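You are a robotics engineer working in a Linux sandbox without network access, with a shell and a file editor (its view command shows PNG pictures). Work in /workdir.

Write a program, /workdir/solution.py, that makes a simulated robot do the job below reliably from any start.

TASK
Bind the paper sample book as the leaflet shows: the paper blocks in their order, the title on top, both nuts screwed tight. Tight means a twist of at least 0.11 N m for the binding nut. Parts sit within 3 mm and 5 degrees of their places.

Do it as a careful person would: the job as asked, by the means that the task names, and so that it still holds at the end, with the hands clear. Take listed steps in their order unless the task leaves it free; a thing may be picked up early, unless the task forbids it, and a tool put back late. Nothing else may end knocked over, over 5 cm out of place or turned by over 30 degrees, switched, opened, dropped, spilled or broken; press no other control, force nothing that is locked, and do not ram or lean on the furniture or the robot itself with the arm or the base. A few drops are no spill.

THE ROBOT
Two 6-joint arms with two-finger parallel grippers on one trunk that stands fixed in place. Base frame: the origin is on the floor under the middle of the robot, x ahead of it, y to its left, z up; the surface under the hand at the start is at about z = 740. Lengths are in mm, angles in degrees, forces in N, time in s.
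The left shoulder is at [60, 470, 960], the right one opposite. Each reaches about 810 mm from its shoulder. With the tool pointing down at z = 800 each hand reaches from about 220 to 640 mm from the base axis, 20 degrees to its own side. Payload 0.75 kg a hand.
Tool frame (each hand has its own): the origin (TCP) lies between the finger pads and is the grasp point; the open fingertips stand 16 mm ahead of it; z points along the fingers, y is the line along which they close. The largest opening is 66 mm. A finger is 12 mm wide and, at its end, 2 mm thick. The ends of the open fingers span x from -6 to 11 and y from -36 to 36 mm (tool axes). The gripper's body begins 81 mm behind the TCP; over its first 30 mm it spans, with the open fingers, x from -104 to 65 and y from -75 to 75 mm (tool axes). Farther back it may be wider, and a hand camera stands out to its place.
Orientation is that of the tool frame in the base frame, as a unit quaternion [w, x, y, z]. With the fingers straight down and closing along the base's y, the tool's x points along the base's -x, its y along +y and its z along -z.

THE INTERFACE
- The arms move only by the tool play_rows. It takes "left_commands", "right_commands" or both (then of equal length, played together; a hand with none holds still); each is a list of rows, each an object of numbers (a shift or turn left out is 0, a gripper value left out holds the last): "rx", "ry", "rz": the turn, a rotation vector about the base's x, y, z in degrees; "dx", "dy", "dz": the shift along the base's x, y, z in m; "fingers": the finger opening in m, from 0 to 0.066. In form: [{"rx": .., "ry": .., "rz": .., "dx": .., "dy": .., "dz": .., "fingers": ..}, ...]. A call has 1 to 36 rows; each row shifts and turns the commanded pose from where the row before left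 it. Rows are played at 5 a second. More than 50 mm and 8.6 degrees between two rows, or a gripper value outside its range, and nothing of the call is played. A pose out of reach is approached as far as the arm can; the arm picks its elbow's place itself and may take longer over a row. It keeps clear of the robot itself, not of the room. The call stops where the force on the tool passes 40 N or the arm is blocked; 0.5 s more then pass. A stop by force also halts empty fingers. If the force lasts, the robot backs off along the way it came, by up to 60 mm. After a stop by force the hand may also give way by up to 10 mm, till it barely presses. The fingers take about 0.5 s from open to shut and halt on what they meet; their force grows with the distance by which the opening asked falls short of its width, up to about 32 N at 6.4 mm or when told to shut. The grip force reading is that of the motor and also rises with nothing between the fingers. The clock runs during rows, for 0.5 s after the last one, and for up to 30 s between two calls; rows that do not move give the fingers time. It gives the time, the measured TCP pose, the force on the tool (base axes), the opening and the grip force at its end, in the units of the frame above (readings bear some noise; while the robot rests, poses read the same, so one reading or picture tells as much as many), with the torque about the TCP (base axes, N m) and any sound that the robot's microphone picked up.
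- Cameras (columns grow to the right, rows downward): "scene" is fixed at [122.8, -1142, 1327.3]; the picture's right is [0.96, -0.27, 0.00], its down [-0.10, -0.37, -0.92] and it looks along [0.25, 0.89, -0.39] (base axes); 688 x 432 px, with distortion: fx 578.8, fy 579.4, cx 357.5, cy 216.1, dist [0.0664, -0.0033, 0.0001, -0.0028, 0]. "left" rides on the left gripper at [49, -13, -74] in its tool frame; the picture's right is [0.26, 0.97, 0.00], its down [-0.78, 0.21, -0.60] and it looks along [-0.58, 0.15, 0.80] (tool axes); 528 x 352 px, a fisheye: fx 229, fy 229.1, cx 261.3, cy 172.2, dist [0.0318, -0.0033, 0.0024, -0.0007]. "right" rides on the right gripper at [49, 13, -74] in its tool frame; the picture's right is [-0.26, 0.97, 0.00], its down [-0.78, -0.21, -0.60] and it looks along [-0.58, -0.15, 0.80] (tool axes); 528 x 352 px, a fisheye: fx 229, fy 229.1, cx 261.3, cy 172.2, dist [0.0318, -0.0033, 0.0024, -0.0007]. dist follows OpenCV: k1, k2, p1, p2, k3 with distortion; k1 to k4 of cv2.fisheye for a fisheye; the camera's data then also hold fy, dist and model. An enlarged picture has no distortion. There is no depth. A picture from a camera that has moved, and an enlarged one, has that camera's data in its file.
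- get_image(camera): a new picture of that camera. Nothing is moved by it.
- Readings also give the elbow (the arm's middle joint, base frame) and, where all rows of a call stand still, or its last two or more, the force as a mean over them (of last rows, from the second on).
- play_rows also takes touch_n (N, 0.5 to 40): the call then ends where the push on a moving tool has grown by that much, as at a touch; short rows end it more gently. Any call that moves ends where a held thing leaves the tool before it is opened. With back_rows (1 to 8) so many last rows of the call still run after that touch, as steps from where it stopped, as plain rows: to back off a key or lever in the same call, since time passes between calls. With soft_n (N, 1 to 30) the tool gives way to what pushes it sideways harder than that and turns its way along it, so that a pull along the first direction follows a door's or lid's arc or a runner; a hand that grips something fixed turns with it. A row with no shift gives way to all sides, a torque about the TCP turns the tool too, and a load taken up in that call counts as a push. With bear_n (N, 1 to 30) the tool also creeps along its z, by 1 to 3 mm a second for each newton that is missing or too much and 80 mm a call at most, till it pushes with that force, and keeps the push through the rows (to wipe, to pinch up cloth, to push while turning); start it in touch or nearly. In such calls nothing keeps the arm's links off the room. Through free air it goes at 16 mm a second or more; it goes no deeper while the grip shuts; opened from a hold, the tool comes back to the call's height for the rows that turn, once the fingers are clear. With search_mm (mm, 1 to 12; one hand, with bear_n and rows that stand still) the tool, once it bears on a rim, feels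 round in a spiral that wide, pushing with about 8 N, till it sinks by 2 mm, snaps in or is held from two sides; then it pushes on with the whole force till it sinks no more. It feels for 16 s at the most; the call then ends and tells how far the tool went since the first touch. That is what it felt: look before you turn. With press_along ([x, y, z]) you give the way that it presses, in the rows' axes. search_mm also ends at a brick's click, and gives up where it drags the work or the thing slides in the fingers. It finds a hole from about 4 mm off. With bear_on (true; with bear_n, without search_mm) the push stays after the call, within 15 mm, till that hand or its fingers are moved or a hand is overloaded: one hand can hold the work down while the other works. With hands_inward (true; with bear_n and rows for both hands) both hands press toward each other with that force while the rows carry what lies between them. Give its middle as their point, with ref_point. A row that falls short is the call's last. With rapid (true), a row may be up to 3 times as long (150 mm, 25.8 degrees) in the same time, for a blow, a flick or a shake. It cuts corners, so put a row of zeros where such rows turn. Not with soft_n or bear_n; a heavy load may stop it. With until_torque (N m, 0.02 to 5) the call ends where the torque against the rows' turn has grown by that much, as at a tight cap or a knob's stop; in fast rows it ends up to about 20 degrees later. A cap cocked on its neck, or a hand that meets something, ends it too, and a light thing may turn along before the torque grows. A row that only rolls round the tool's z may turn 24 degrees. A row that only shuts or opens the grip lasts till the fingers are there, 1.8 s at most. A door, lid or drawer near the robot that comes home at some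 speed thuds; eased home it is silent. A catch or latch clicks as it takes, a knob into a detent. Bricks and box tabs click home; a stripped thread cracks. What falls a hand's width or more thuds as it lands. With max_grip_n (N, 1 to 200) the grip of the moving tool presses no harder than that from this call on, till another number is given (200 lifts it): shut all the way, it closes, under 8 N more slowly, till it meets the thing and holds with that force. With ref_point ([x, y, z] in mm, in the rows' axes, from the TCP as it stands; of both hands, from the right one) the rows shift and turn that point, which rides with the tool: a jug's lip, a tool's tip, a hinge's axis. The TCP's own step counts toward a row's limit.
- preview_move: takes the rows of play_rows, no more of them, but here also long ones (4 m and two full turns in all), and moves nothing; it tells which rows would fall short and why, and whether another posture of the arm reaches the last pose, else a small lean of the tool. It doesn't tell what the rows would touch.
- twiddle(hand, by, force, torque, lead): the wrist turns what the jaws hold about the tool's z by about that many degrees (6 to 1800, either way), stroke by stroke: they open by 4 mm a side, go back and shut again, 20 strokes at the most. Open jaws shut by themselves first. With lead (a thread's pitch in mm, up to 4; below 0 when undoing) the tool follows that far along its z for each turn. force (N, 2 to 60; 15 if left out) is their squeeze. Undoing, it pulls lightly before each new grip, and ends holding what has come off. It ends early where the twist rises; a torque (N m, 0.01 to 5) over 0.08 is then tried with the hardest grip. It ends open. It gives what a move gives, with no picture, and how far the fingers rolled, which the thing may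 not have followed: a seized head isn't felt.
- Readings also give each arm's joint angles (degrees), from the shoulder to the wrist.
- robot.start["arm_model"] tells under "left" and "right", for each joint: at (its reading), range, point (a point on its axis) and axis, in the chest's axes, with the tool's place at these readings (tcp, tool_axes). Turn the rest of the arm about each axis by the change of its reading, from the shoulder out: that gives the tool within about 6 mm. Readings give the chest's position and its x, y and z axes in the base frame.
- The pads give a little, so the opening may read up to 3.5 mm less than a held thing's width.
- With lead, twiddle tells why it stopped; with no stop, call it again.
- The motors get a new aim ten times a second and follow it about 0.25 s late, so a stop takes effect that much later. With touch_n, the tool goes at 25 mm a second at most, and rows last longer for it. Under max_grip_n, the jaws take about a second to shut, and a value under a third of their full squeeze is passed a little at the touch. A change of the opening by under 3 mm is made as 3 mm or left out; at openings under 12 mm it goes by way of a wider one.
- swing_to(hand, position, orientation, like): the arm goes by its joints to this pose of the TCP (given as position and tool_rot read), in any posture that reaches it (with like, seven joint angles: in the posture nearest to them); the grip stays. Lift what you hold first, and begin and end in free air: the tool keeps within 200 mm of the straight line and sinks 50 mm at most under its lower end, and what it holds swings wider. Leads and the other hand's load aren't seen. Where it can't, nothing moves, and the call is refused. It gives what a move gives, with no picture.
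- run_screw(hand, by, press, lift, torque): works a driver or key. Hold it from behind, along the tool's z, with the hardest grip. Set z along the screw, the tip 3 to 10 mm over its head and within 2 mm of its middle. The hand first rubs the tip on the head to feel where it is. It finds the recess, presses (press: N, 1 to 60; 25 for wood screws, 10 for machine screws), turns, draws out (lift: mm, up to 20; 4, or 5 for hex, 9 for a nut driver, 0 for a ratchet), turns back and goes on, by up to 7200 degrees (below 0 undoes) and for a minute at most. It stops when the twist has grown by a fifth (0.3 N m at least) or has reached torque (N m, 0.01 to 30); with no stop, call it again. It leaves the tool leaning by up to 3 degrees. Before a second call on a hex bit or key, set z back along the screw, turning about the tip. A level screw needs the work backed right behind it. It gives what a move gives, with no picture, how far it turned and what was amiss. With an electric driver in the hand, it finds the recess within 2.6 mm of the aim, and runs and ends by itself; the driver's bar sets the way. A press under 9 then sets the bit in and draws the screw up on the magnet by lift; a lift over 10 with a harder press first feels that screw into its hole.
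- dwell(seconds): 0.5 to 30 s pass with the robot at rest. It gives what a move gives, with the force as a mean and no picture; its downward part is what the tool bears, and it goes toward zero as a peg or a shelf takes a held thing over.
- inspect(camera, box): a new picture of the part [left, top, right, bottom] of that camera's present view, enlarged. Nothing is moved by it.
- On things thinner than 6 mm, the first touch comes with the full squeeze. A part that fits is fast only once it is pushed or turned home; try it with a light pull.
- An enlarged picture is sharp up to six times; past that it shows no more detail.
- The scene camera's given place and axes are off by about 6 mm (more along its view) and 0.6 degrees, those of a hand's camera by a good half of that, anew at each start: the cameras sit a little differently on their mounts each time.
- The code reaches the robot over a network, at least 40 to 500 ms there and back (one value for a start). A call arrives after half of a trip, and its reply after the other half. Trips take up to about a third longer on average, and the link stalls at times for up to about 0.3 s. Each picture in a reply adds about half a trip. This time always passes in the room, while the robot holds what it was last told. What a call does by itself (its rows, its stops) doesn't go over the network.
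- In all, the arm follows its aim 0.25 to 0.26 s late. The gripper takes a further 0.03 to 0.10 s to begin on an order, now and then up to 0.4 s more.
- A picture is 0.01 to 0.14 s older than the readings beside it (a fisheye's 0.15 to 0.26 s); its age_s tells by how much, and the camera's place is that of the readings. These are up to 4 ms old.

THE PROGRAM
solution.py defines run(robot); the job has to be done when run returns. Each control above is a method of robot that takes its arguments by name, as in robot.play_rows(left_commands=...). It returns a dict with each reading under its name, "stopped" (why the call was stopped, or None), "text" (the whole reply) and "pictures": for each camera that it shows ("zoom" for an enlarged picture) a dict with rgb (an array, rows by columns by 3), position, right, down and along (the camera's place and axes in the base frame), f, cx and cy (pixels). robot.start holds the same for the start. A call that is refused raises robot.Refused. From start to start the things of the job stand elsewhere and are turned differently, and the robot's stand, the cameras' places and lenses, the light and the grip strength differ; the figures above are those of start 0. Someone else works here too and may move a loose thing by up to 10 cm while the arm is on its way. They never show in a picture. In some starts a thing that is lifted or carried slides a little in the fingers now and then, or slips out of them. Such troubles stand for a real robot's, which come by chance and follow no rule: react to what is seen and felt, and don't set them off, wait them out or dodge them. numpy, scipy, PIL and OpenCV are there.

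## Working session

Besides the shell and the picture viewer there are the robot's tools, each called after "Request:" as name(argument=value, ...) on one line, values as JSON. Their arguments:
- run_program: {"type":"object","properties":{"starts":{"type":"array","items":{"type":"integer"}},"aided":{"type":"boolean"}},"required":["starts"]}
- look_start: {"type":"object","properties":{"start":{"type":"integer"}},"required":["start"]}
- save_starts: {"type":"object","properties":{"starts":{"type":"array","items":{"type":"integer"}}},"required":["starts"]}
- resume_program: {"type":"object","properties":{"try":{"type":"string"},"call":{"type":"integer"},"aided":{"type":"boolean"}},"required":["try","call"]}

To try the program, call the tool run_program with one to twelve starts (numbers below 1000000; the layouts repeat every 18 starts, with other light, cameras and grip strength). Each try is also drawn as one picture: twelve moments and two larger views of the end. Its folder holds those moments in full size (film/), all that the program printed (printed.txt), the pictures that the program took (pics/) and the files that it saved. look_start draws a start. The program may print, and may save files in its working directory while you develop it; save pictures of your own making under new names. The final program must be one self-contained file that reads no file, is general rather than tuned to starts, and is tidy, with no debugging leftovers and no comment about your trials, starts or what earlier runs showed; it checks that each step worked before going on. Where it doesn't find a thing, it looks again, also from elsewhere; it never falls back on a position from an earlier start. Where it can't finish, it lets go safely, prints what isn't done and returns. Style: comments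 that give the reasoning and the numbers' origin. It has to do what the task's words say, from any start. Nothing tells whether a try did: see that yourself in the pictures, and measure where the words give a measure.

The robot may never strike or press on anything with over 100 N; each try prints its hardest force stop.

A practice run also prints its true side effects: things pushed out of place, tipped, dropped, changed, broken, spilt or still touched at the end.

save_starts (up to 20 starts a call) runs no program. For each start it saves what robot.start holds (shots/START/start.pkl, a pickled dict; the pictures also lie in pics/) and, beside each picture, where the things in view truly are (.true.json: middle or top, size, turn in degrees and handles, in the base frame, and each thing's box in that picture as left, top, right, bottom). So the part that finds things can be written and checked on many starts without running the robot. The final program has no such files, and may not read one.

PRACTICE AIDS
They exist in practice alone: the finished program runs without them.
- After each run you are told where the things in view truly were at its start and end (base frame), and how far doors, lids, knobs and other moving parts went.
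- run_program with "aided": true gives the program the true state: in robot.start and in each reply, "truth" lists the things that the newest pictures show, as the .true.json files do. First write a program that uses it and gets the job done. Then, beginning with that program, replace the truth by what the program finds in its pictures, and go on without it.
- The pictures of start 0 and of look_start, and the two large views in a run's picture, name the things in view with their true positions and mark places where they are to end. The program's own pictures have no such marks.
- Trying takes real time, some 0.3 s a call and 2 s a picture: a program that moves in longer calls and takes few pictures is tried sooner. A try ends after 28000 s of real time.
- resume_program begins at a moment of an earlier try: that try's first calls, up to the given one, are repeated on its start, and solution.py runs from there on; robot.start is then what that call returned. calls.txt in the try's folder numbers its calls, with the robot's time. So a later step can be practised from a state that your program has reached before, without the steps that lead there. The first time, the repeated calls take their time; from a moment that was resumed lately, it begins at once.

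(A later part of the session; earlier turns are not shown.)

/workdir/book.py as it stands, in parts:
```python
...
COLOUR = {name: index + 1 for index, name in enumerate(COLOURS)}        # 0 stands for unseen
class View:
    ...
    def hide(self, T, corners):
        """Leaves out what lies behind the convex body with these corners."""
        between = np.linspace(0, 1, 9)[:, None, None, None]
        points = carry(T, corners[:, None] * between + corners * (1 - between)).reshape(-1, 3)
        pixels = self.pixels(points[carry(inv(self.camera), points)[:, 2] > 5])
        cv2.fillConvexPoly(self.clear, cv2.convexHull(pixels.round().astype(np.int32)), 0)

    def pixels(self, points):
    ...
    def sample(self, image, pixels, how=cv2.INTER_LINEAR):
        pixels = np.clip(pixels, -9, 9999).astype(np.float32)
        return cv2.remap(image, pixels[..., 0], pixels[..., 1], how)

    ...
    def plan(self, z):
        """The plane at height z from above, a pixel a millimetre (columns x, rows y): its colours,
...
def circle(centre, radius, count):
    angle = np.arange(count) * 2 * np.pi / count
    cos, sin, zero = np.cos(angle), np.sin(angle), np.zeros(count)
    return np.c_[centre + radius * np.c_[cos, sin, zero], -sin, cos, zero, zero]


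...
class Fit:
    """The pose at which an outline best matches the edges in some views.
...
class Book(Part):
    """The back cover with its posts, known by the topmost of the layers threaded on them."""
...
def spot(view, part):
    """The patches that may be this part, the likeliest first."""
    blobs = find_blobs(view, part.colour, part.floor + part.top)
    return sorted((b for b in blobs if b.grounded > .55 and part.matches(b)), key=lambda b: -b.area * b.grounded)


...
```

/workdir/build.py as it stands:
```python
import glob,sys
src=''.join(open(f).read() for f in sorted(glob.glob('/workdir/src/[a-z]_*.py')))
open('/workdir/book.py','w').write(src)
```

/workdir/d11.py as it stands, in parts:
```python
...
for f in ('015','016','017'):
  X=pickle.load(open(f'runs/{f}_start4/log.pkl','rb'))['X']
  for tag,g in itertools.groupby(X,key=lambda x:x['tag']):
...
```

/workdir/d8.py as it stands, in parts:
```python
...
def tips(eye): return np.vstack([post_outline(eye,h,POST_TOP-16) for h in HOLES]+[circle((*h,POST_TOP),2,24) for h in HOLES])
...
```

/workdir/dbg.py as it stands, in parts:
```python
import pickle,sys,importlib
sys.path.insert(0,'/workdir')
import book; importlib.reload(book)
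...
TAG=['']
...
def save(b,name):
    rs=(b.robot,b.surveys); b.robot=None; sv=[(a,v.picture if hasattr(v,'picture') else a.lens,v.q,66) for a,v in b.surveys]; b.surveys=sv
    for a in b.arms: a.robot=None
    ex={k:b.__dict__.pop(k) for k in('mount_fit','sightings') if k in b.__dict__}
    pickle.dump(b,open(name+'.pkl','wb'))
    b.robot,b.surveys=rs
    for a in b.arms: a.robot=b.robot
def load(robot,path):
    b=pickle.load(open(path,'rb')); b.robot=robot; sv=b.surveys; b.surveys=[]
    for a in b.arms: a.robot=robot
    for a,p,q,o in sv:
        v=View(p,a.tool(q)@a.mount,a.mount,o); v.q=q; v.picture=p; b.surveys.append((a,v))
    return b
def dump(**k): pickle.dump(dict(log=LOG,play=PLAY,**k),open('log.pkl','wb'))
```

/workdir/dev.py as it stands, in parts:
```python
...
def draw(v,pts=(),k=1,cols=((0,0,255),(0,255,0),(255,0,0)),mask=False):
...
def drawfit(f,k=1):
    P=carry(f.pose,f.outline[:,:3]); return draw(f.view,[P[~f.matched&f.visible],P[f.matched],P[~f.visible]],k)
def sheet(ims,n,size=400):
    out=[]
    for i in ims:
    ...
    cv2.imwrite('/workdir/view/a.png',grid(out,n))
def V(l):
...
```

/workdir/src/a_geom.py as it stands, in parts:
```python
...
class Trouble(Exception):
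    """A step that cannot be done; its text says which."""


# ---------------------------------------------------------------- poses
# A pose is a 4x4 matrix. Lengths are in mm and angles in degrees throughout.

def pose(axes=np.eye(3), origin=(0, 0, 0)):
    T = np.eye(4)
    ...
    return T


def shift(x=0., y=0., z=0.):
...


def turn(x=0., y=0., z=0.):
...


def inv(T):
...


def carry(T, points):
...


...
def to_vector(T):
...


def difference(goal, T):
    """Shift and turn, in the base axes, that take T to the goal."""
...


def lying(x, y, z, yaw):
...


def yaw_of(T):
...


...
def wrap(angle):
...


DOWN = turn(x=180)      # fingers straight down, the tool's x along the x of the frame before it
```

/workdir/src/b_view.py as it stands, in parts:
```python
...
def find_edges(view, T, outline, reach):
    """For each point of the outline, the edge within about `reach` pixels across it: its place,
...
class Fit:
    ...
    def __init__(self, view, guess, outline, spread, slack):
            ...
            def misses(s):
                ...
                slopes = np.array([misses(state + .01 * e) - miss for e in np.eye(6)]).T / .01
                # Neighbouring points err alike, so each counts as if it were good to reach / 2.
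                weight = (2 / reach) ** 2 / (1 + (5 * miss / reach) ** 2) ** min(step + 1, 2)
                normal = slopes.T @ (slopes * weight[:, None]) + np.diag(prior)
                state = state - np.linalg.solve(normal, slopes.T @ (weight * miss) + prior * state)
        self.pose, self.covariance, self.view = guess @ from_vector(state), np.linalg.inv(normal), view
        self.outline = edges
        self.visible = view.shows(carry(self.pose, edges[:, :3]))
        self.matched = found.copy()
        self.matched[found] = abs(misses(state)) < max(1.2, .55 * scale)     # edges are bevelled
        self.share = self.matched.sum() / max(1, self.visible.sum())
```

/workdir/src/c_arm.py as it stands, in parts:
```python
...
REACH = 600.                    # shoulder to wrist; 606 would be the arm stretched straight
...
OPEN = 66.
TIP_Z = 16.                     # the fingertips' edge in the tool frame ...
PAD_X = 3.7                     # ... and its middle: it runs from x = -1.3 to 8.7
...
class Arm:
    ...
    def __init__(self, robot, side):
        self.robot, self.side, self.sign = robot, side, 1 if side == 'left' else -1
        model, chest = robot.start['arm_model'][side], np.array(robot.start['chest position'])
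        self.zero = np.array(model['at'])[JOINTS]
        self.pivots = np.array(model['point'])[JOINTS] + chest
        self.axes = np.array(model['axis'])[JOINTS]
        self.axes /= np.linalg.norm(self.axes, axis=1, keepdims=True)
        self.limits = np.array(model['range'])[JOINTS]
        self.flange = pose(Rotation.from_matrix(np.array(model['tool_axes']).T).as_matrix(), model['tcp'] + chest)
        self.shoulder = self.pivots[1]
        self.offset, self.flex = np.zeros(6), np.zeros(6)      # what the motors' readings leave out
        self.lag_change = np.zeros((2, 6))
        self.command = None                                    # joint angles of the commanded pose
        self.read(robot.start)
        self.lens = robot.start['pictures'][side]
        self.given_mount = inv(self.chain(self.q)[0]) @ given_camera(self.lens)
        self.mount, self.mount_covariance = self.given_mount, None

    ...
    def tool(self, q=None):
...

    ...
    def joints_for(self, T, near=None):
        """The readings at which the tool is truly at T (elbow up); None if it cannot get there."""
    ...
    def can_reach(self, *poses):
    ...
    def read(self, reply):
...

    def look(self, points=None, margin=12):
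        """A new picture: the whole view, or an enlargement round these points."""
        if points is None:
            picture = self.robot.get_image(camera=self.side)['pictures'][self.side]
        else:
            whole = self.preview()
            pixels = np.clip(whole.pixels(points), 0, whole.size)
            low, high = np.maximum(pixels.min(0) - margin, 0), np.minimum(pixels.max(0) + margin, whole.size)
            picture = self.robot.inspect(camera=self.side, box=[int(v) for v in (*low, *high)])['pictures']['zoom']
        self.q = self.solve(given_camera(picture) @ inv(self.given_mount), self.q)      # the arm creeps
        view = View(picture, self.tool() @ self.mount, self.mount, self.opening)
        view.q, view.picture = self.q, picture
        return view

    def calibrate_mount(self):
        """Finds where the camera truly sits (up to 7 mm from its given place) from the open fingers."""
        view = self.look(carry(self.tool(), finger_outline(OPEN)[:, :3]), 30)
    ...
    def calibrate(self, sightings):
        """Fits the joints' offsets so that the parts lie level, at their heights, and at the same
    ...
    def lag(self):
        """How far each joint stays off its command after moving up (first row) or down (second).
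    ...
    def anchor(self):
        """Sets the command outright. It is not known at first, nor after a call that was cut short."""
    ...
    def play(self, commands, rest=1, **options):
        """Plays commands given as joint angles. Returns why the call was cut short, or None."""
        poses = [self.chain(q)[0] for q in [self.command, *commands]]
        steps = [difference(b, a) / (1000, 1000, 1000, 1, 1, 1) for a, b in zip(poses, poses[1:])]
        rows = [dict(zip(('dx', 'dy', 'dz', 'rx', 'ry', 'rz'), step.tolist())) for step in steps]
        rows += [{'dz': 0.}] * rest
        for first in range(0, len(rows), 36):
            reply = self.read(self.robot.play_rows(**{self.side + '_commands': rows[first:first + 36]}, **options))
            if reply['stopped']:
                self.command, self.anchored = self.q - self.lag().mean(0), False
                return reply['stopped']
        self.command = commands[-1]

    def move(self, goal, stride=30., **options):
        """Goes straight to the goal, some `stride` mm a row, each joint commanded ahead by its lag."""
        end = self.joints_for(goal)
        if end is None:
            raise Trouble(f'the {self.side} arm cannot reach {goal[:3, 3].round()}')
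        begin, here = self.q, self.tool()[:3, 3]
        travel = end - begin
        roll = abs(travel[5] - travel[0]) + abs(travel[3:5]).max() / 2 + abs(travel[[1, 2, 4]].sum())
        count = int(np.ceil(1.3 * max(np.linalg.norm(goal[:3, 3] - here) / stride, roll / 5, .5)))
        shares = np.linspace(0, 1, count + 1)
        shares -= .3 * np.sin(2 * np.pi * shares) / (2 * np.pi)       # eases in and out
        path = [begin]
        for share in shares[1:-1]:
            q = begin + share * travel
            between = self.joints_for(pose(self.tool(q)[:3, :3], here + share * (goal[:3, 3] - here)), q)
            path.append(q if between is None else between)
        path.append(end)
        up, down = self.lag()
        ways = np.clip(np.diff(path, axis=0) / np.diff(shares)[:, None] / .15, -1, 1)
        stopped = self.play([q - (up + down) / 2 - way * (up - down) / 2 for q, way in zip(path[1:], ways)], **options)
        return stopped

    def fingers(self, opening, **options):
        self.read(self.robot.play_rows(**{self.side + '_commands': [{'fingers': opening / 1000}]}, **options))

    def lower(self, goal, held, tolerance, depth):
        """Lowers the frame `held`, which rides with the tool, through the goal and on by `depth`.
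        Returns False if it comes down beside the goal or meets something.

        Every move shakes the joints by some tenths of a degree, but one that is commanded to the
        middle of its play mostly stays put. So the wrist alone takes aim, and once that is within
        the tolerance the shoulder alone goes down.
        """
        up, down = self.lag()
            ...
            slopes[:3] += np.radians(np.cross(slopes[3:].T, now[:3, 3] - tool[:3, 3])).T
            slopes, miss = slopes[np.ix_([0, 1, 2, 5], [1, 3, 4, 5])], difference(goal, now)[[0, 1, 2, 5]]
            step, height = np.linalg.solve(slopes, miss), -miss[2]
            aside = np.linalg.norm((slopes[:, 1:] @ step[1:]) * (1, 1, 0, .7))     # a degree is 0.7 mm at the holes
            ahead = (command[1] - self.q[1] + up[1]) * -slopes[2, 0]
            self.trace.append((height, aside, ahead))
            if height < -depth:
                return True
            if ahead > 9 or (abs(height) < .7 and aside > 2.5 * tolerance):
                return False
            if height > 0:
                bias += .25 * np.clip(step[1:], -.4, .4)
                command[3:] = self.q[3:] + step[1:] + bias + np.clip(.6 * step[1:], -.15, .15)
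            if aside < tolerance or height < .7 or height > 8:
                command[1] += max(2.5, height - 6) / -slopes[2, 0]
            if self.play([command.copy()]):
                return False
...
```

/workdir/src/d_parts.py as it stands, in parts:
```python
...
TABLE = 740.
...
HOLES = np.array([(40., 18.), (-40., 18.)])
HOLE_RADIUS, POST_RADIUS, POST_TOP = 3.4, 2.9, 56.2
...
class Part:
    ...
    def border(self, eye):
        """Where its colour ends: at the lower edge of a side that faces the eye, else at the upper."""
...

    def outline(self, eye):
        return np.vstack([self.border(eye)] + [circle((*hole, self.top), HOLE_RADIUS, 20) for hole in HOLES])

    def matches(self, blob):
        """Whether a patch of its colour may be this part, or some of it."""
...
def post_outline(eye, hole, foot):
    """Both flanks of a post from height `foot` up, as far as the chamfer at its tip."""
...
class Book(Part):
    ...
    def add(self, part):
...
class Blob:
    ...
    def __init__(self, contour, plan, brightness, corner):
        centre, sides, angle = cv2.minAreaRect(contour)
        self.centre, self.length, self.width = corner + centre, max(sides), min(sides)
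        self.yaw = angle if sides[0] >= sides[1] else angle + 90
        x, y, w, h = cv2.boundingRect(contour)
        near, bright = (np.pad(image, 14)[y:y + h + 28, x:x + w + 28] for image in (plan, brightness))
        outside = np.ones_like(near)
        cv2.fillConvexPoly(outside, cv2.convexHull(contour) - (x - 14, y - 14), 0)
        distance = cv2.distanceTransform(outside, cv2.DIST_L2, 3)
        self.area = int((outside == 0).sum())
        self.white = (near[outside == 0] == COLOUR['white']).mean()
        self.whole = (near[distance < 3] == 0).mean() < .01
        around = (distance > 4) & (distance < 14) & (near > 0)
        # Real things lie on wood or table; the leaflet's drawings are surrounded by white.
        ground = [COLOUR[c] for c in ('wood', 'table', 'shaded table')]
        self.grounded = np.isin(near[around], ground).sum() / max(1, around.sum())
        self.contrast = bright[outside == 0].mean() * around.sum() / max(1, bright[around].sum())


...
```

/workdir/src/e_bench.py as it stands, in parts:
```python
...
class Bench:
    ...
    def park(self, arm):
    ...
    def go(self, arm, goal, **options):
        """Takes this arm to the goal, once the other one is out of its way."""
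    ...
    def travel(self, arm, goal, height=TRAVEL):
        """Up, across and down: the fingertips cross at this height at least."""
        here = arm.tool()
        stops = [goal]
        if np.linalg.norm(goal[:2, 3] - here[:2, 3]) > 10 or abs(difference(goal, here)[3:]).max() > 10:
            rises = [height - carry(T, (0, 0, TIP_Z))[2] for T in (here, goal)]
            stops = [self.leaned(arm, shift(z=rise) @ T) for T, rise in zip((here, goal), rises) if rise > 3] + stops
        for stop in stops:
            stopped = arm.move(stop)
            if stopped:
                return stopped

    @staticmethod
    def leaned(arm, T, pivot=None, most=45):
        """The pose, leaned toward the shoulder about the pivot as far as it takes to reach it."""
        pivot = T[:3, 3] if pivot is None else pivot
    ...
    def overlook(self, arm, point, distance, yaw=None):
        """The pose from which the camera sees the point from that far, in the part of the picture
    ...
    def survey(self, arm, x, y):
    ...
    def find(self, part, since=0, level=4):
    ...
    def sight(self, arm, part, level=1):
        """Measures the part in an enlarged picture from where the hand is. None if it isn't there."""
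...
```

```bash
cd /workdir && python - <<'EOF'
s=open('src/a_geom.py').read()
s=s.replace('''    """A step that cannot be done; its text says which."""
''','''    """A step that cannot be done; its text says which."""


class Slipped(Trouble):
    """The thing in the hand has left it."""
''')
open('src/a_geom.py','w').write(s)

s=open('src/c_arm.py').read()
s=s.replace('''        self.command = None                                    # joint angles of the commanded pose
''','''        self.command, self.anchored = None, False              # joint angles of the commanded pose
        self.load, self.held = None, None                      # the thing in the hand, and its pose there
''')
s=s.replace('''    def look(self, points=None, margin=12):
        """A new picture: the whole view, or an enlargement round these points."""
''','''    def look(self, points=None, margin=12, at_load=False):
        """A new picture: the whole view, or an enlargement round these points."""
''')
s=s.replace('''        view.q, view.picture = self.q, picture
        return view
''','''        view.q, view.picture = self.q, picture
        if self.load and not at_load:
            view.hide(self.tool() @ self.held, self.load.corners() * 1.04)
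        return view
''')
s=s.replace('''                self.command, self.anchored = self.q - self.lag().mean(0), False
                return reply['stopped']
        self.command = commands[-1]
''','''                self.command, self.anchored = self.q - self.lag().mean(0), False
                self.check_load()
                return reply['stopped']
        self.command = commands[-1]
        self.check_load()

    def check_load(self):
        if self.load and self.opening < self.grasp - min(6, self.grasp / 2):
            thing, self.load = self.load, None
            raise Slipped(f'the {thing.name} has slipped out of the {self.side} hand')
''')
s=s.replace('''        stopped = self.play([q - (up + down) / 2 - way * (up - down) / 2 for q, way in zip(path[1:], ways)], **options)
        return stopped
''','''        stopped = self.play([q - (up + down) / 2 - way * (up - down) / 2 for q, way in zip(path[1:], ways)], **options)
        if not stopped:     # friction differs from robot to robot, and sag from pose to pose
            moved = np.array([travel > .5, travel < -.5]) & (abs(self.q - end) < 1.5)
            self.lag_change = .9 * self.lag_change + .5 * moved * (self.q - end)
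        return stopped
''')
s=s.replace('''    def lower(self, goal''','''    def close_on(self, thing, width):
        """Shuts the fingers; tells whether they hold something of that width (the pads give a little)."""
        self.fingers(0)
        if width - 3.6 < self.opening < width + 2:
            self.load, self.held, self.grasp = thing, inv(self.tool()) @ thing.pose, self.opening
        return self.load is not None

    def let_go(self, opening=OPEN):
        self.load = None
        self.fingers(opening)

    def lower(self, goal''')
s=s.replace("ahead > 9","ahead > 6")
open('src/c_arm.py','w').write(s)

s=open('src/e_bench.py').read()
s=s.replace('''            if stopped:
                return stopped

    @staticmethod''','''            if stopped:
                return stopped
            if not arm.anchored and carry(stop, (0, 0, TIP_Z))[2] > height - 5:
                arm.anchor()

    @staticmethod''')
open('src/e_bench.py','w').write(s)
EOF
cat > src/f_bind.py <<'EOF'


# ---------------------------------------------------------------- the layers

BOOK_YAW = -90.     # as the layers lie, holes away from the robot
EASY_STRETCH = 545.  # beyond this the arm is so straight that its height wavers by millimetres


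def pinch(lean=0.):
    """The tool's pose about the middle of the fingertips' edge, its wrist leaned toward -x."""
    return turn(y=-lean) @ DOWN @ shift(-PAD_X, 0, -TIP_Z)


class Binder(Bench):
    """Threads the layers onto the posts."""

    def choose_site(self):
        """The free place on the table that both arms reach best. It lies between the loose parts,
        for there the table is sure to go on."""
        corners = np.vstack([carry(part.pose, part.corners())[:, :2] for part in self.layers])
        self.survey(self.busy, corners[:, 0].min() + 50, corners[:, 1].mean() / 2)
        cells = np.stack(np.meshgrid(np.arange(150., 700, 5), np.arange(-300., 300, 5), TABLE), -1)[:, :, 0]
        bare = [COLOUR[name] for name in ('table', 'shaded table', 'white', 'room')]
        free = np.any([np.isin(view.sample(view.colours, view.pixels(cells), cv2.INTER_NEAREST), bare)
                       for arm, view in self.surveys], 0)
        free |= (abs(carry(inv(self.book.pose), cells)[..., :2]) < self.book.half + 25).all(2)
        free = ndimage.binary_closing(free, np.ones((2, 2)))
        hull = cv2.convexHull(corners.astype(np.float32))
        room = ndimage.binary_erosion(free, np.ones((33, 19)))      # the book, and some 18 mm all round
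        places = [p for p in cells[room] if cv2.pointPolygonTest(hull, p[:2].tolist(), False) > 0]
        if not places:
            raise Trouble('there is no room for the book between the boards')
        best = min(places, key=lambda p: max(np.linalg.norm(p - arm.shoulder) for arm in self.arms))
        return lying(*best, BOOK_YAW)

    def locate(self, thing, arm):
        """Measures the thing from where the hand is; if it has gone, looks for it and returns False."""
        before = thing.pose
        if not self.sight(arm, thing):
            self.find(thing, len(self.surveys))
            return False
        return (abs(difference(thing.pose, before)) < (20, 20, 8, 5, 5, 10)).all()

    def plan_carry(self, site):
        """A grip on a post, and the way along which it brings the book nearest to the site."""
        start = self.book.pose
        swing = wrap(yaw_of(site) - yaw_of(start))
        for share, lean in product((1, .5, 0), (0, 12, 24, 36)):
            count = int(abs(share * swing) // 30) + 2
            way = [lying(*start[:2, 3] + t * (site - start)[:2, 3], TABLE + 30, yaw_of(start) + t * share * swing)
                   for t in np.linspace(0, 1, count)]
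            plans = []
            for arm, hole, yaw in product(self.arms, HOLES, range(0, 360, 30)):
                grip = shift(*hole, POST_TOP - 24) @ turn(z=yaw) @ pinch(lean)
                stretch = max(arm.stretch(T @ grip) for T in way)
                if stretch < REACH - 15:
                    joints = [arm.joints_for(T @ grip) for T in (start, shift(z=50) @ start, *way)]
                    if all(q is not None for q in joints) and abs(np.diff(joints, axis=0)).max() < 90:
                        plans.append((stretch + abs(np.array(joints)[:, 5]).max() / 2, arm, grip, way))
            if plans:
                return min(plans, key=lambda plan: plan[0])[1:]
        raise Trouble('the back cover is out of reach')

    def place_book(self, site):
        """Brings the back cover to the site, for neither arm reaches far past the middle."""
        book = self.book
        for _ in range(10):
            if (abs(difference(site, book.pose)[[0, 1, 5]]) < (18, 18, 8)).all():
                return
            arm = self.plan_carry(site)[0]
            self.go(arm, self.overlook(arm, carry(book.pose, (0, 0, 20)), 220))
            if not self.locate(book, arm):
                continue
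            planned, grip, way = self.plan_carry(site)
            if planned is not arm:
                continue
            self.go(arm, shift(z=45) @ book.pose @ grip)
            arm.fingers(36)
            arm.move(shift(z=20) @ book.pose @ grip, 10)
            arm.move(book.pose @ grip, 10)
            try:
                if arm.close_on(book, 2 * POST_RADIUS):
                    for T in way:
                        arm.move(T @ inv(arm.held), 20)
                    self.set_down(arm, lying(*way[-1][:2, 3], TABLE, yaw_of(way[-1])))
            except Slipped:
                pass
            self.withdraw(arm, 36, 50)
            self.go(arm, self.overlook(arm, carry(book.pose, (0, 0, 20)), 220))
            self.locate(book, arm)
        raise Trouble('the back cover cannot be brought within reach of both arms')

    @staticmethod
    def set_down(arm, place):
        """Lowers the load onto its place; the command goes a little farther, to be sure it rests."""
        arm.move(shift(z=10) @ place @ inv(arm.held), 8)
        arm.move(shift(z=-3) @ place @ inv(arm.held), 5)
        arm.load.pose = place

    def withdraw(self, arm, opening, height):
        arm.let_go(opening)
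        arm.move(self.leaned(arm, shift(z=height) @ arm.tool()), 15)
        if opening < OPEN:
            arm.fingers(OPEN)

    def plan_grip(self, part):
        """The arm, and its pose in the part's frame: across the part's width, the camera toward the
        other arm. To spare reach the hand leans toward its own side, and if need be toward the robot."""
        sink = 5.5 - part.thickness + 1     # how far the fingertips stand below the part's underside
        over_posts = shift(z=POST_TOP) @ self.book.pose
        for arm in sorted(self.arms, key=lambda arm: np.linalg.norm(arm.shoulder - part.pose[:3, 3])):
            for lean, along, roll in [(lean, 0, 0) for lean in range(0, 26, 5)] + [(25, 15, 0), (25, 15, 3), (28, 30, 5)]:
                grip = shift(z=-sink) @ turn(x=roll) @ turn(z=90 - 90 * arm.sign) @ shift(x=-along) @ pinch(lean)
                easy = arm.stretch(over_posts @ grip) < EASY_STRETCH or lean >= 25
                if (easy and arm.stretch(part.pose @ grip) < REACH - 8
                        and arm.can_reach(over_posts @ grip, part.pose @ grip, shift(z=45) @ part.pose @ grip)):
                    return arm, grip
        raise Trouble(f'the {part.name} is out of reach')

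    def pick(self, part):
        for _ in range(6):
            arm, grip = self.plan_grip(part)
            self.go(arm, shift(z=45) @ part.pose @ grip)
            if not self.locate(part, arm) or not arm.can_reach(part.pose @ grip):
                continue
            for height in (28, 14, 0):
                arm.move(shift(z=height) @ part.pose @ grip, 8)
            print('  pick miss', difference(part.pose @ grip, arm.tool()))
            if arm.close_on(part, 2 * part.half[1]):
                arm.move(shift(z=20) @ arm.tool(), 8)
                return arm
            self.withdraw(arm, OPEN, 45)
        raise Trouble(f'the {part.name} cannot be picked up')

    def measure_load(self, arm, view):
        """Finds how the part lies in the fingers now."""
        part, expected = arm.load, arm.tool() @ arm.held
        for slides in ([(0, 0)], product((0, -12, 12), (0, -12, 12))):
            fit = max((Fit(view, expected @ shift(x=x) @ turn(y=pitch), part.outline, (6, 3, 4, 5, 8, 3), 4)
                       for x, pitch in slides), key=lambda fit: fit.matched.sum())
            if fit.share > .8:
                print('  held change', to_vector(inv(expected) @ fit.pose), 'share %.2f' % fit.share)
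                arm.held = inv(arm.tool()) @ fit.pose
                view.hide(fit.pose, part.corners() * 1.03)
                return
        raise Trouble(f'the {part.name} cannot be made out in the hand')

    def aim_at_posts(self, arm):
        """Holds the part beside the posts' tips, so that one picture shows both. Tells whether it did."""
        book, part = self.book, arm.load
        self.go(arm, book.pose @ shift(15 * arm.sign, -20, POST_TOP + 14) @ inv(arm.held), height=POST_TOP + TABLE)
        view = arm.look(np.vstack([carry(arm.tool() @ arm.held, part.corners() * 1.1), carry(book.pose, book.corners())]),
                        at_load=True)
        self.measure_load(arm, view)
        rough = Fit(view, book.pose, book.outline, (5, 5, 2, .5, .5, 3), 5)
        fit = Fit(view, rough.pose, book.tips, (2, 2, 2, .3, .3, 2), 1.5)
        print('  tips', to_vector(inv(book.pose) @ fit.pose), 'share %.2f %.2f vis %.2f' % (rough.share, fit.share, fit.visible.mean()))
        if fit.share > .85 and fit.visible.mean() > .6:
            book.pose = fit.pose
            return True

    def thread(self, arm):
        """Threads the part in the hand onto the posts and lays it on the stack."""
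        book, part = self.book, arm.load
        seen = False
        for _ in range(12):
            if not seen:
                self.go(arm, book.pose @ shift(0, -75, POST_TOP + 35) @ inv(arm.held))
                self.measure_load(arm, arm.look(carry(arm.tool() @ arm.held, part.corners() * 1.2), at_load=True))
                if not self.locate(book, arm):
                    continue
            seen = self.aim_at_posts(arm)
            if not seen:
                continue
            gate = book.pose @ shift(z=POST_TOP)
            arm.move(shift(z=7) @ gate @ inv(arm.held), 10)
            entered = arm.lower(gate, arm.held, .6, 5)
            print('  lower', entered, ' '.join('%.0f/%.1f' % t[:2] for t in arm.trace), 'ahead %.1f' % arm.trace[-1][2])
            if entered:
                self.set_down(arm, book.pose @ shift(z=book.top))
                print('  down', difference(part.pose, arm.tool() @ arm.held))
                return
            arm.move(shift(z=14) @ arm.tool(), 8)
        raise Trouble(f'the {part.name} does not go onto the posts')

    def add_layer(self, part):
        arm = self.pick(part)
        self.thread(arm)
        self.withdraw(arm, OPEN, POST_TOP - self.book.top + 30)
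        self.book.add(part)
        fit = self.sight(arm, self.book)
        print('  verify', fit and (fit.share, to_vector(fit.pose)))
EOF
python - <<'EOF'
s=open('/workdir/src/d_parts.py').read()
s=s.replace('''    def outline(self, eye):
        return np.vstack([self.border(eye)] + [post_outline(eye, hole, self.top) for hole in HOLES]
                         + [circle((*hole, POST_TOP), 2, 12) for hole in HOLES])
''','''    def tips(self, eye, foot=POST_TOP - 13):
        """The posts from that height up, each with the flat disc at its end."""
        return np.vstack([post_outline(eye, hole, max(foot, self.top)) for hole in HOLES]
                         + [circle((*hole, POST_TOP), 2, 16) for hole in HOLES])

    def outline(self, eye):
        return np.vstack([self.border(eye), self.tips(eye, 0)])
''')
open('/workdir/src/d_parts.py','w').write(s)
EOF
cd /workdir && python build.py && cat > solution.py <<'EOF'
import sys,traceback; sys.path.insert(0,'/workdir')
from dbg import *
def run(robot):
  try:
    b=Binder(robot)
    for a in b.arms: a.anchor(); b.park(a)
    for p in b.layers+[b.book]: b.find(p)
    for a in b.arms: b.calibrate(a)
    save(b,'cal'); print('cal',calls())
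    site=b.choose_site(); print('site',to_vector(site))
    b.place_book(site); save(b,'site'); print('placed',to_vector(b.book.pose),calls())
    for p in b.layers:
        TAG[0]=p.name; print(p.name)
        b.add_layer(p); save(b,p.name.split()[0]); print(' done',calls())
  except Exception: traceback.print_exc(file=sys.stdout)
  finally: dump()
EOF
cat >> dbg.py <<'EOF'
N=[0]
class Count:
    def __init__(s,r): s.r=r; s.start=r.start
    def __getattr__(s,k):
        f=getattr(s.r,k)
        def g(*a,**kw):
            N[0]+=1; out=f(*a,**kw)
            if out.get('stopped'): print('   [stopped %d %s: %s]'%(N[0],k,out['stopped']))
            if 'sound' in out['text'].lower() or 'heard' in out['text'].lower(): print('   [%d %s]'%(N[0],[l for l in out['text'].split('\n') if 'sound' in l.lower() or 'heard' in l.lower()]))
            return out
        return g
def calls(): return 'call %d'%N[0]
EOF
sed -i 's/b=Binder(robot)/robot=Count(robot); b=Binder(robot)/' solution.py
```

```text
(no output)
```

Request:
run_program(starts=[4])

```text
start 4: the program ran to its end; ended at 136 s after 93 calls; force stops 0; side effects: none; picture: runs/019_start4/film.png
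truly, at the start (base frame, mm): back cover middle [412.0, 30.0, 768.0], turned -102.0 degrees; blue paper block middle [399.0, -279.0, 760.0], turned -90.0 degrees; green paper block middle [305.0, 299.0, 760.0], turned -84.0 degrees; yellow paper block middle [494.0, 320.0, 760.0], turned -87.0 degrees; pink paper block middle [304.0, -281.0, 760.0], turned -90.0 degrees; white paper block middle [399.0, 309.0, 760.0], turned -84.0 degrees; front cover middle [494.0, -277.0, 757.0], turned -92.0 degrees; binding nut middle [479.0, 193.0, 753.0], turned 4.0 degrees; binding nut middle [330.0, -154.0, 753.0], turned 28.0 degrees; cover board middle [389.0, -269.0, 748.0], turned -89.0 degrees; paper board middle [390.0, 298.0, 748.0], turned -84.0 degrees; sample book leaflet middle [701.0, -46.0, 873.0], turned -82.0 degrees
truly, at the end (base frame, mm): back cover middle [412.0, 30.0, 768.0], turned -102.0 degrees; blue paper block middle [399.0, -279.0, 760.0], turned -90.0 degrees; green paper block middle [305.0, 299.0, 760.0], turned -84.0 degrees; yellow paper block middle [494.0, 320.0, 760.0], turned -87.0 degrees; pink paper block middle [304.0, -281.0, 760.0], turned -90.0 degrees; white paper block middle [399.0, 309.0, 760.0], turned -84.0 degrees; front cover middle [494.0, -277.0, 757.0], turned -92.0 degrees; binding nut middle [479.0, 193.0, 753.0], turned 4.0 degrees; binding nut middle [330.0, -154.0, 753.0], turned 28.0 degrees; cover board middle [389.0, -269.0, 748.0], turned -89.0 degrees; sample book leaflet middle [701.0, -46.0, 873.0], turned -82.0 degrees; paper board middle [390.0, 298.0, 748.0], turned -84.0 degrees
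cal call 50
site [350.   0. 740.   0.   0. -90.]
Traceback (most recent call last):
  File "solution.py", line 11, in run
    b.place_book(site); save(b,'site'); print('placed',to_vector(b.book.pose),calls())
    ~~~~~~~~~~~~^^^^^^
  File "/workdir/book.py", line 874, in place_book
    raise Trouble('the back cover cannot be brought within reach of both arms')
book.Trouble: the back cover cannot be brought within reach of both arms
```

```bash
cd /workdir && cat > d13.py <<'EOF'
from dev import *
import glob
run=sys.argv[1]; D=pickle.load(open(run+'/log.pkl','rb')); L=D['log']
a,b=int(sys.argv[2]),int(sys.argv[3])
print(len(L))
ims=[]
for k in list(range(len(L)))[a:b if b else None]:
    l=L[k]; im=draw(V(l),mask=True); cv2.putText(im,f"{k} {l['side']} {l['tag']}",(5,20),0,.7,(0,0,255),2); ims.append(im)
sheet(ims,int(sys.argv[4]) if len(sys.argv)>4 else 4,int(sys.argv[5]) if len(sys.argv)>5 else 360)
EOF
OMP_NUM_THREADS=1 timeout 100 python d13.py runs/019_start4 -8 0; tail -12 runs/019_start4/calls.txt | cut -c1-150
```

```text
50
82 126.8 s play_rows
83 126.9 s inspect
84 128.6 s play_rows
85 128.7 s get_image
86 130.4 s play_rows
87 130.6 s inspect
88 132.2 s play_rows
89 132.3 s get_image
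90 134.1 s play_rows
91 134.2 s inspect
92 135.8 s play_rows
93 135.9 s get_image
```

View /workdir/view/a.png

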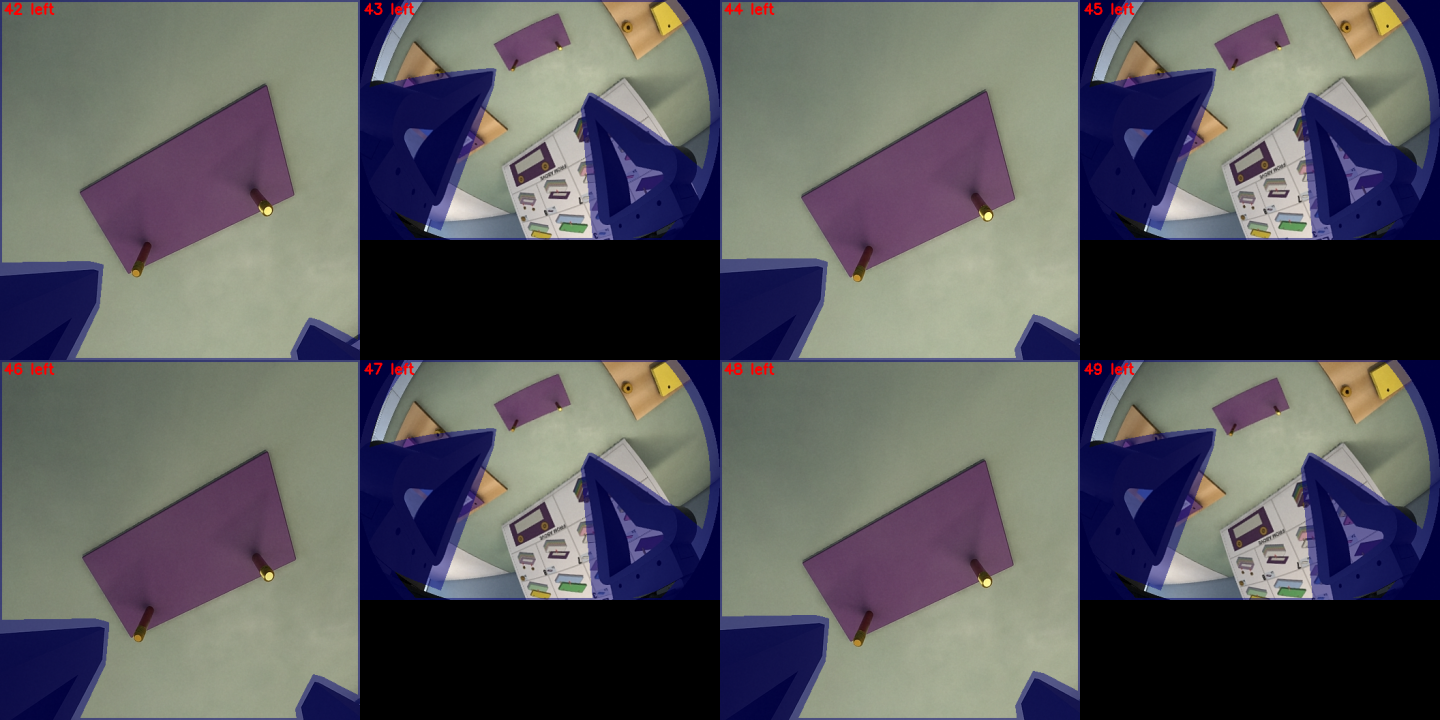

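```bash
cd /workdir && cat > d14.py <<'EOF'
from dev import *
D=pickle.load(open('runs/019_start4/log.pkl','rb')); L=D['log']
bk=Book(); ims=[]
for k in (42,46):
    v=V(L[k]); 
    for blob in spot(v,bk)[:1]:
        x,y=blob.centre
        fs=[Fit(v,lying(x,y,740,blob.yaw+f),bk.outline,(8,8,8,1,1,5),5) for f in (0,180)]
        f=max(fs,key=lambda f:f.matched.sum()); print(to_vector(f.pose),f.share,f.visible.mean(),blob.length,blob.width)
        P=carry(f.pose,f.outline[:,:3]); u=v.pixels(P); lo=(u.min(0)-15).astype(int); hi=(u.max(0)+15).astype(int)
        im=drawfit(f,2)[2*lo[1]:2*hi[1],2*lo[0]:2*hi[0]]; ims.append(im)
sheet(ims,2,800)
EOF
OMP_NUM_THREADS=1 timeout 100 python d14.py
```

```text
[ 416.36   34.58  741.12    0.06   -0.18 -101.08] 0.7959183673469388 1.0 127.41035461425781 60.29164123535156
[ 416.46   34.46  741.      0.09   -0.13 -101.06] 0.8163265306122449 1.0 127.37081146240234 60.3080940246582
```

View /workdir/view/a.png

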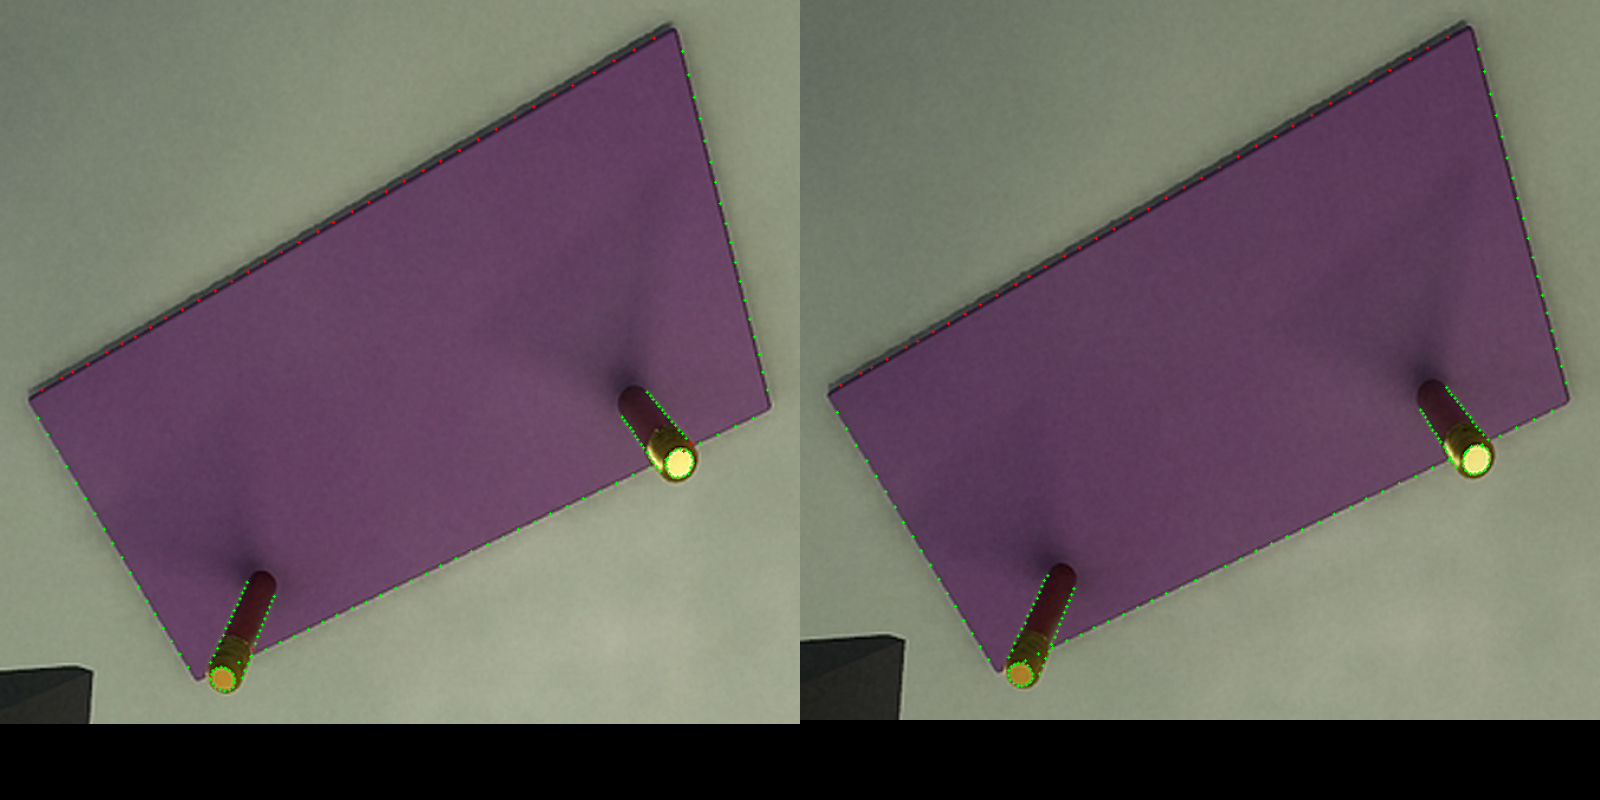

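```bash
cd /workdir && python - <<'EOF'
s=open('src/b_view.py').read()
s=s.replace('''        self.matched = found.copy()
        self.matched[found] = abs(misses(state)) < max(1.2, .55 * scale)     # edges are bevelled
''','''        near = max(1.2, .55 * scale)        # edges are bevelled
        self.matched = find_edges(view, self.pose, edges, 3.5)[2] < near      # by colour, past a shadow
        self.matched[found] |= abs(misses(state)) < near
''')
open('src/b_view.py','w').write(s)
EOF
python build.py; OMP_NUM_THREADS=1 timeout 100 python d14.py
cat > solution.py <<'EOF'
import sys,traceback; sys.path.insert(0,'/workdir')
from dbg import *
RES='/workdir/runs/019_start4/cal.pkl'; N[0]=50
def run(robot):
  try:
    robot=Count(robot)
    if RES:
        b=load(robot,RES)
        for a in b.arms: a.read(robot.start)
    else:
        b=Binder(robot)
        for a in b.arms: a.anchor(); b.park(a)
        for p in b.layers+[b.book]: b.find(p)
        for a in b.arms: b.calibrate(a)
        save(b,'cal'); print('cal',calls())
    if not RES or 'cal' in RES:
        site=b.choose_site(); print('site',to_vector(site))
        b.place_book(site); save(b,'site'); print('placed',to_vector(b.book.pose),calls())
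    for p in b.layers[b.book.layers:]:
        TAG[0]=p.name; print(p.name)
        b.add_layer(p); save(b,p.name.split()[0]); print(' done',calls())
  except Exception: traceback.print_exc(file=sys.stdout)
  finally: dump()
EOF
```

```text
[ 416.36   34.58  741.12    0.06   -0.18 -101.08] 0.9846938775510204 1.0 127.41035461425781 60.29164123535156
[ 416.46   34.46  741.      0.09   -0.13 -101.06] 1.0 1.0 127.37081146240234 60.3080940246582
```

Request:
resume_program(try="019_start4", call=50)

```text
start 4: the program ran to its end; ended at 144 s after 31 calls; force stops 0; side effects: none; picture: runs/020_start4/film.png
truly, at the start (base frame, mm): back cover middle [412.0, 30.0, 768.0], turned -102.0 degrees; blue paper block middle [399.0, -279.0, 760.0], turned -90.0 degrees; green paper block middle [305.0, 299.0, 760.0], turned -84.0 degrees; yellow paper block middle [494.0, 320.0, 760.0], turned -87.0 degrees; pink paper block middle [304.0, -281.0, 760.0], turned -90.0 degrees; white paper block middle [399.0, 309.0, 760.0], turned -84.0 degrees; front cover middle [494.0, -277.0, 757.0], turned -92.0 degrees; binding nut middle [479.0, 193.0, 753.0], turned 4.0 degrees; binding nut middle [330.0, -154.0, 753.0], turned 28.0 degrees; cover board middle [389.0, -269.0, 748.0], turned -89.0 degrees; paper board middle [390.0, 298.0, 748.0], turned -84.0 degrees; sample book leaflet middle [701.0, -46.0, 873.0], turned -82.0 degrees
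truly, at the end (base frame, mm): back cover middle [346.0, -5.0, 768.0], turned -91.0 degrees; blue paper block middle [396.0, -280.0, 760.0], turned -90.0 degrees; green paper block middle [305.0, 299.0, 760.0], turned -84.0 degrees; yellow paper block middle [494.0, 320.0, 760.0], turned -87.0 degrees; pink paper block middle [304.0, -281.0, 760.0], turned -90.0 degrees; white paper block middle [399.0, 309.0, 760.0], turned -84.0 degrees; front cover middle [494.0, -277.0, 757.0], turned -92.0 degrees; binding nut middle [479.0, 193.0, 753.0], turned 4.0 degrees; binding nut middle [330.0, -154.0, 753.0], turned 28.0 degrees; cover board middle [389.0, -269.0, 748.0], turned -89.0 degrees; paper board middle [390.0, 298.0, 748.0], turned -84.0 degrees; sample book leaflet middle [701.0, -46.0, 873.0], turned -82.0 degrees
site [350.   0. 740.   0.   0. -90.]
placed [350.63  -1.65 741.6    0.01  -0.18 -90.19] call 71
blue block
  pick miss [-1.32 -0.41 -0.59  0.09 -0.05 -0.17]
   [stopped 81 play_rows: stopped in row 4 (right hand): the held thing left the tool; the commanded pose is now the measured one]
Traceback (most recent call last):
  File "solution.py", line 21, in run
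    b.add_layer(p); save(b,p.name.split()[0]); print(' done',calls())
    ~~~~~~~~~~~^^^
  File "/workdir/book.py", line 972, in add_layer
    self.thread(arm)
    ~~~~~~~~~~~^^^^^
  File "/workdir/book.py", line 952, in thread
    self.go(arm, book.pose @ shift(0, -75, POST_TOP + 35) @ inv(arm.held))
    ~~~~~~~^^^^^^^^^^^^^^^^^^^^^^^^^^^^^^^^^^^^^^^^^^^^^^^^^^^^^^^^^^^^^^^
  File "/workdir/book.py", line 684, in go
    return self.travel(arm, goal, **options)
           ~~~~~~~~~~~^^^^^^^^^^^^^^^^^^^^^^
  File "/workdir/book.py", line 694, in travel
    stopped = arm.move(stop)
  File "/workdir/book.py", line 463, in move
    stopped = self.play([q - (up + down) / 2 - way * (up - down) / 2 for q, way in zip(path[1:], ways)], **options)
  File "/workdir/dbg.py", line 16, in play
    q0=self.q.copy(); r=_play(self,c,*a,**k)
                        ~~~~~^^^^^^^^^^^^^^^
  File "/workdir/book.py", line 434, in play
    self.check_load()
    ~~~~~~~~~~~~~~~^^
  File "/workdir/book.py", line 442, in check_load
    raise Slipped(f'the {thing.name} has slipped out of the {self.side} hand')
book.Slipped: the blue block has slipped out of the right hand
```

```bash
cd /workdir && tail -8 runs/020_start4/calls.txt; OMP_NUM_THREADS=1 timeout 60 python -c "
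from dev import *
D=pickle.load(open('runs/020_start4/log.pkl','rb')); R=pickle.load(open('runs/020_start4/site.pkl','rb')).arms[1]
for p in D['play'][-6:]: print(p['n'],to_vector(R.tool(p['q'])),p['F'],p['t'],p['stopped'])
"; ls runs/020_start4/film
```

```text
74 134.3 s play_rows
75 134.4 s inspect
76 136.2 s play_rows
77 137.7 s play_rows
78 139.1 s play_rows
79 140.6 s play_rows
80 142.2 s play_rows
81 143.6 s play_rows
26 [ 410.47 -294.39  852.02 -125.69 -124.24   -6.07] [-2.0, 0.1, 0.7] 133.1 None
2 [ 408.01 -294.63  820.75 -125.91 -123.67   -5.76] [0.6, 0.6, 0.5] 134.3 None
4 [ 407.09 -293.83  800.97 -125.07 -123.76   -5.46] [-0.6, 0.2, 1.0] 136.2 None
3 [ 408.74 -294.2   786.92 -125.32 -123.63   -5.63] [1.0, 0.2, 1.2] 137.7 None
3 [ 409.14 -294.31  773.25 -125.31 -123.72   -5.44] [0.7, 0.8, 1.2] 139.1 None
4 [ 408.98 -295.35  789.91 -125.5  -123.39   -4.67] [0.8, 0.5, -3.6] 142.2 None
00_0s.png
01_11s.png
02_18s.png
03_33s.png
04_58s.png
05_70s.png
06_82s.png
07_95s.png
08_107s.png
09_122s.png
10_133s.png
11_144s.png
```

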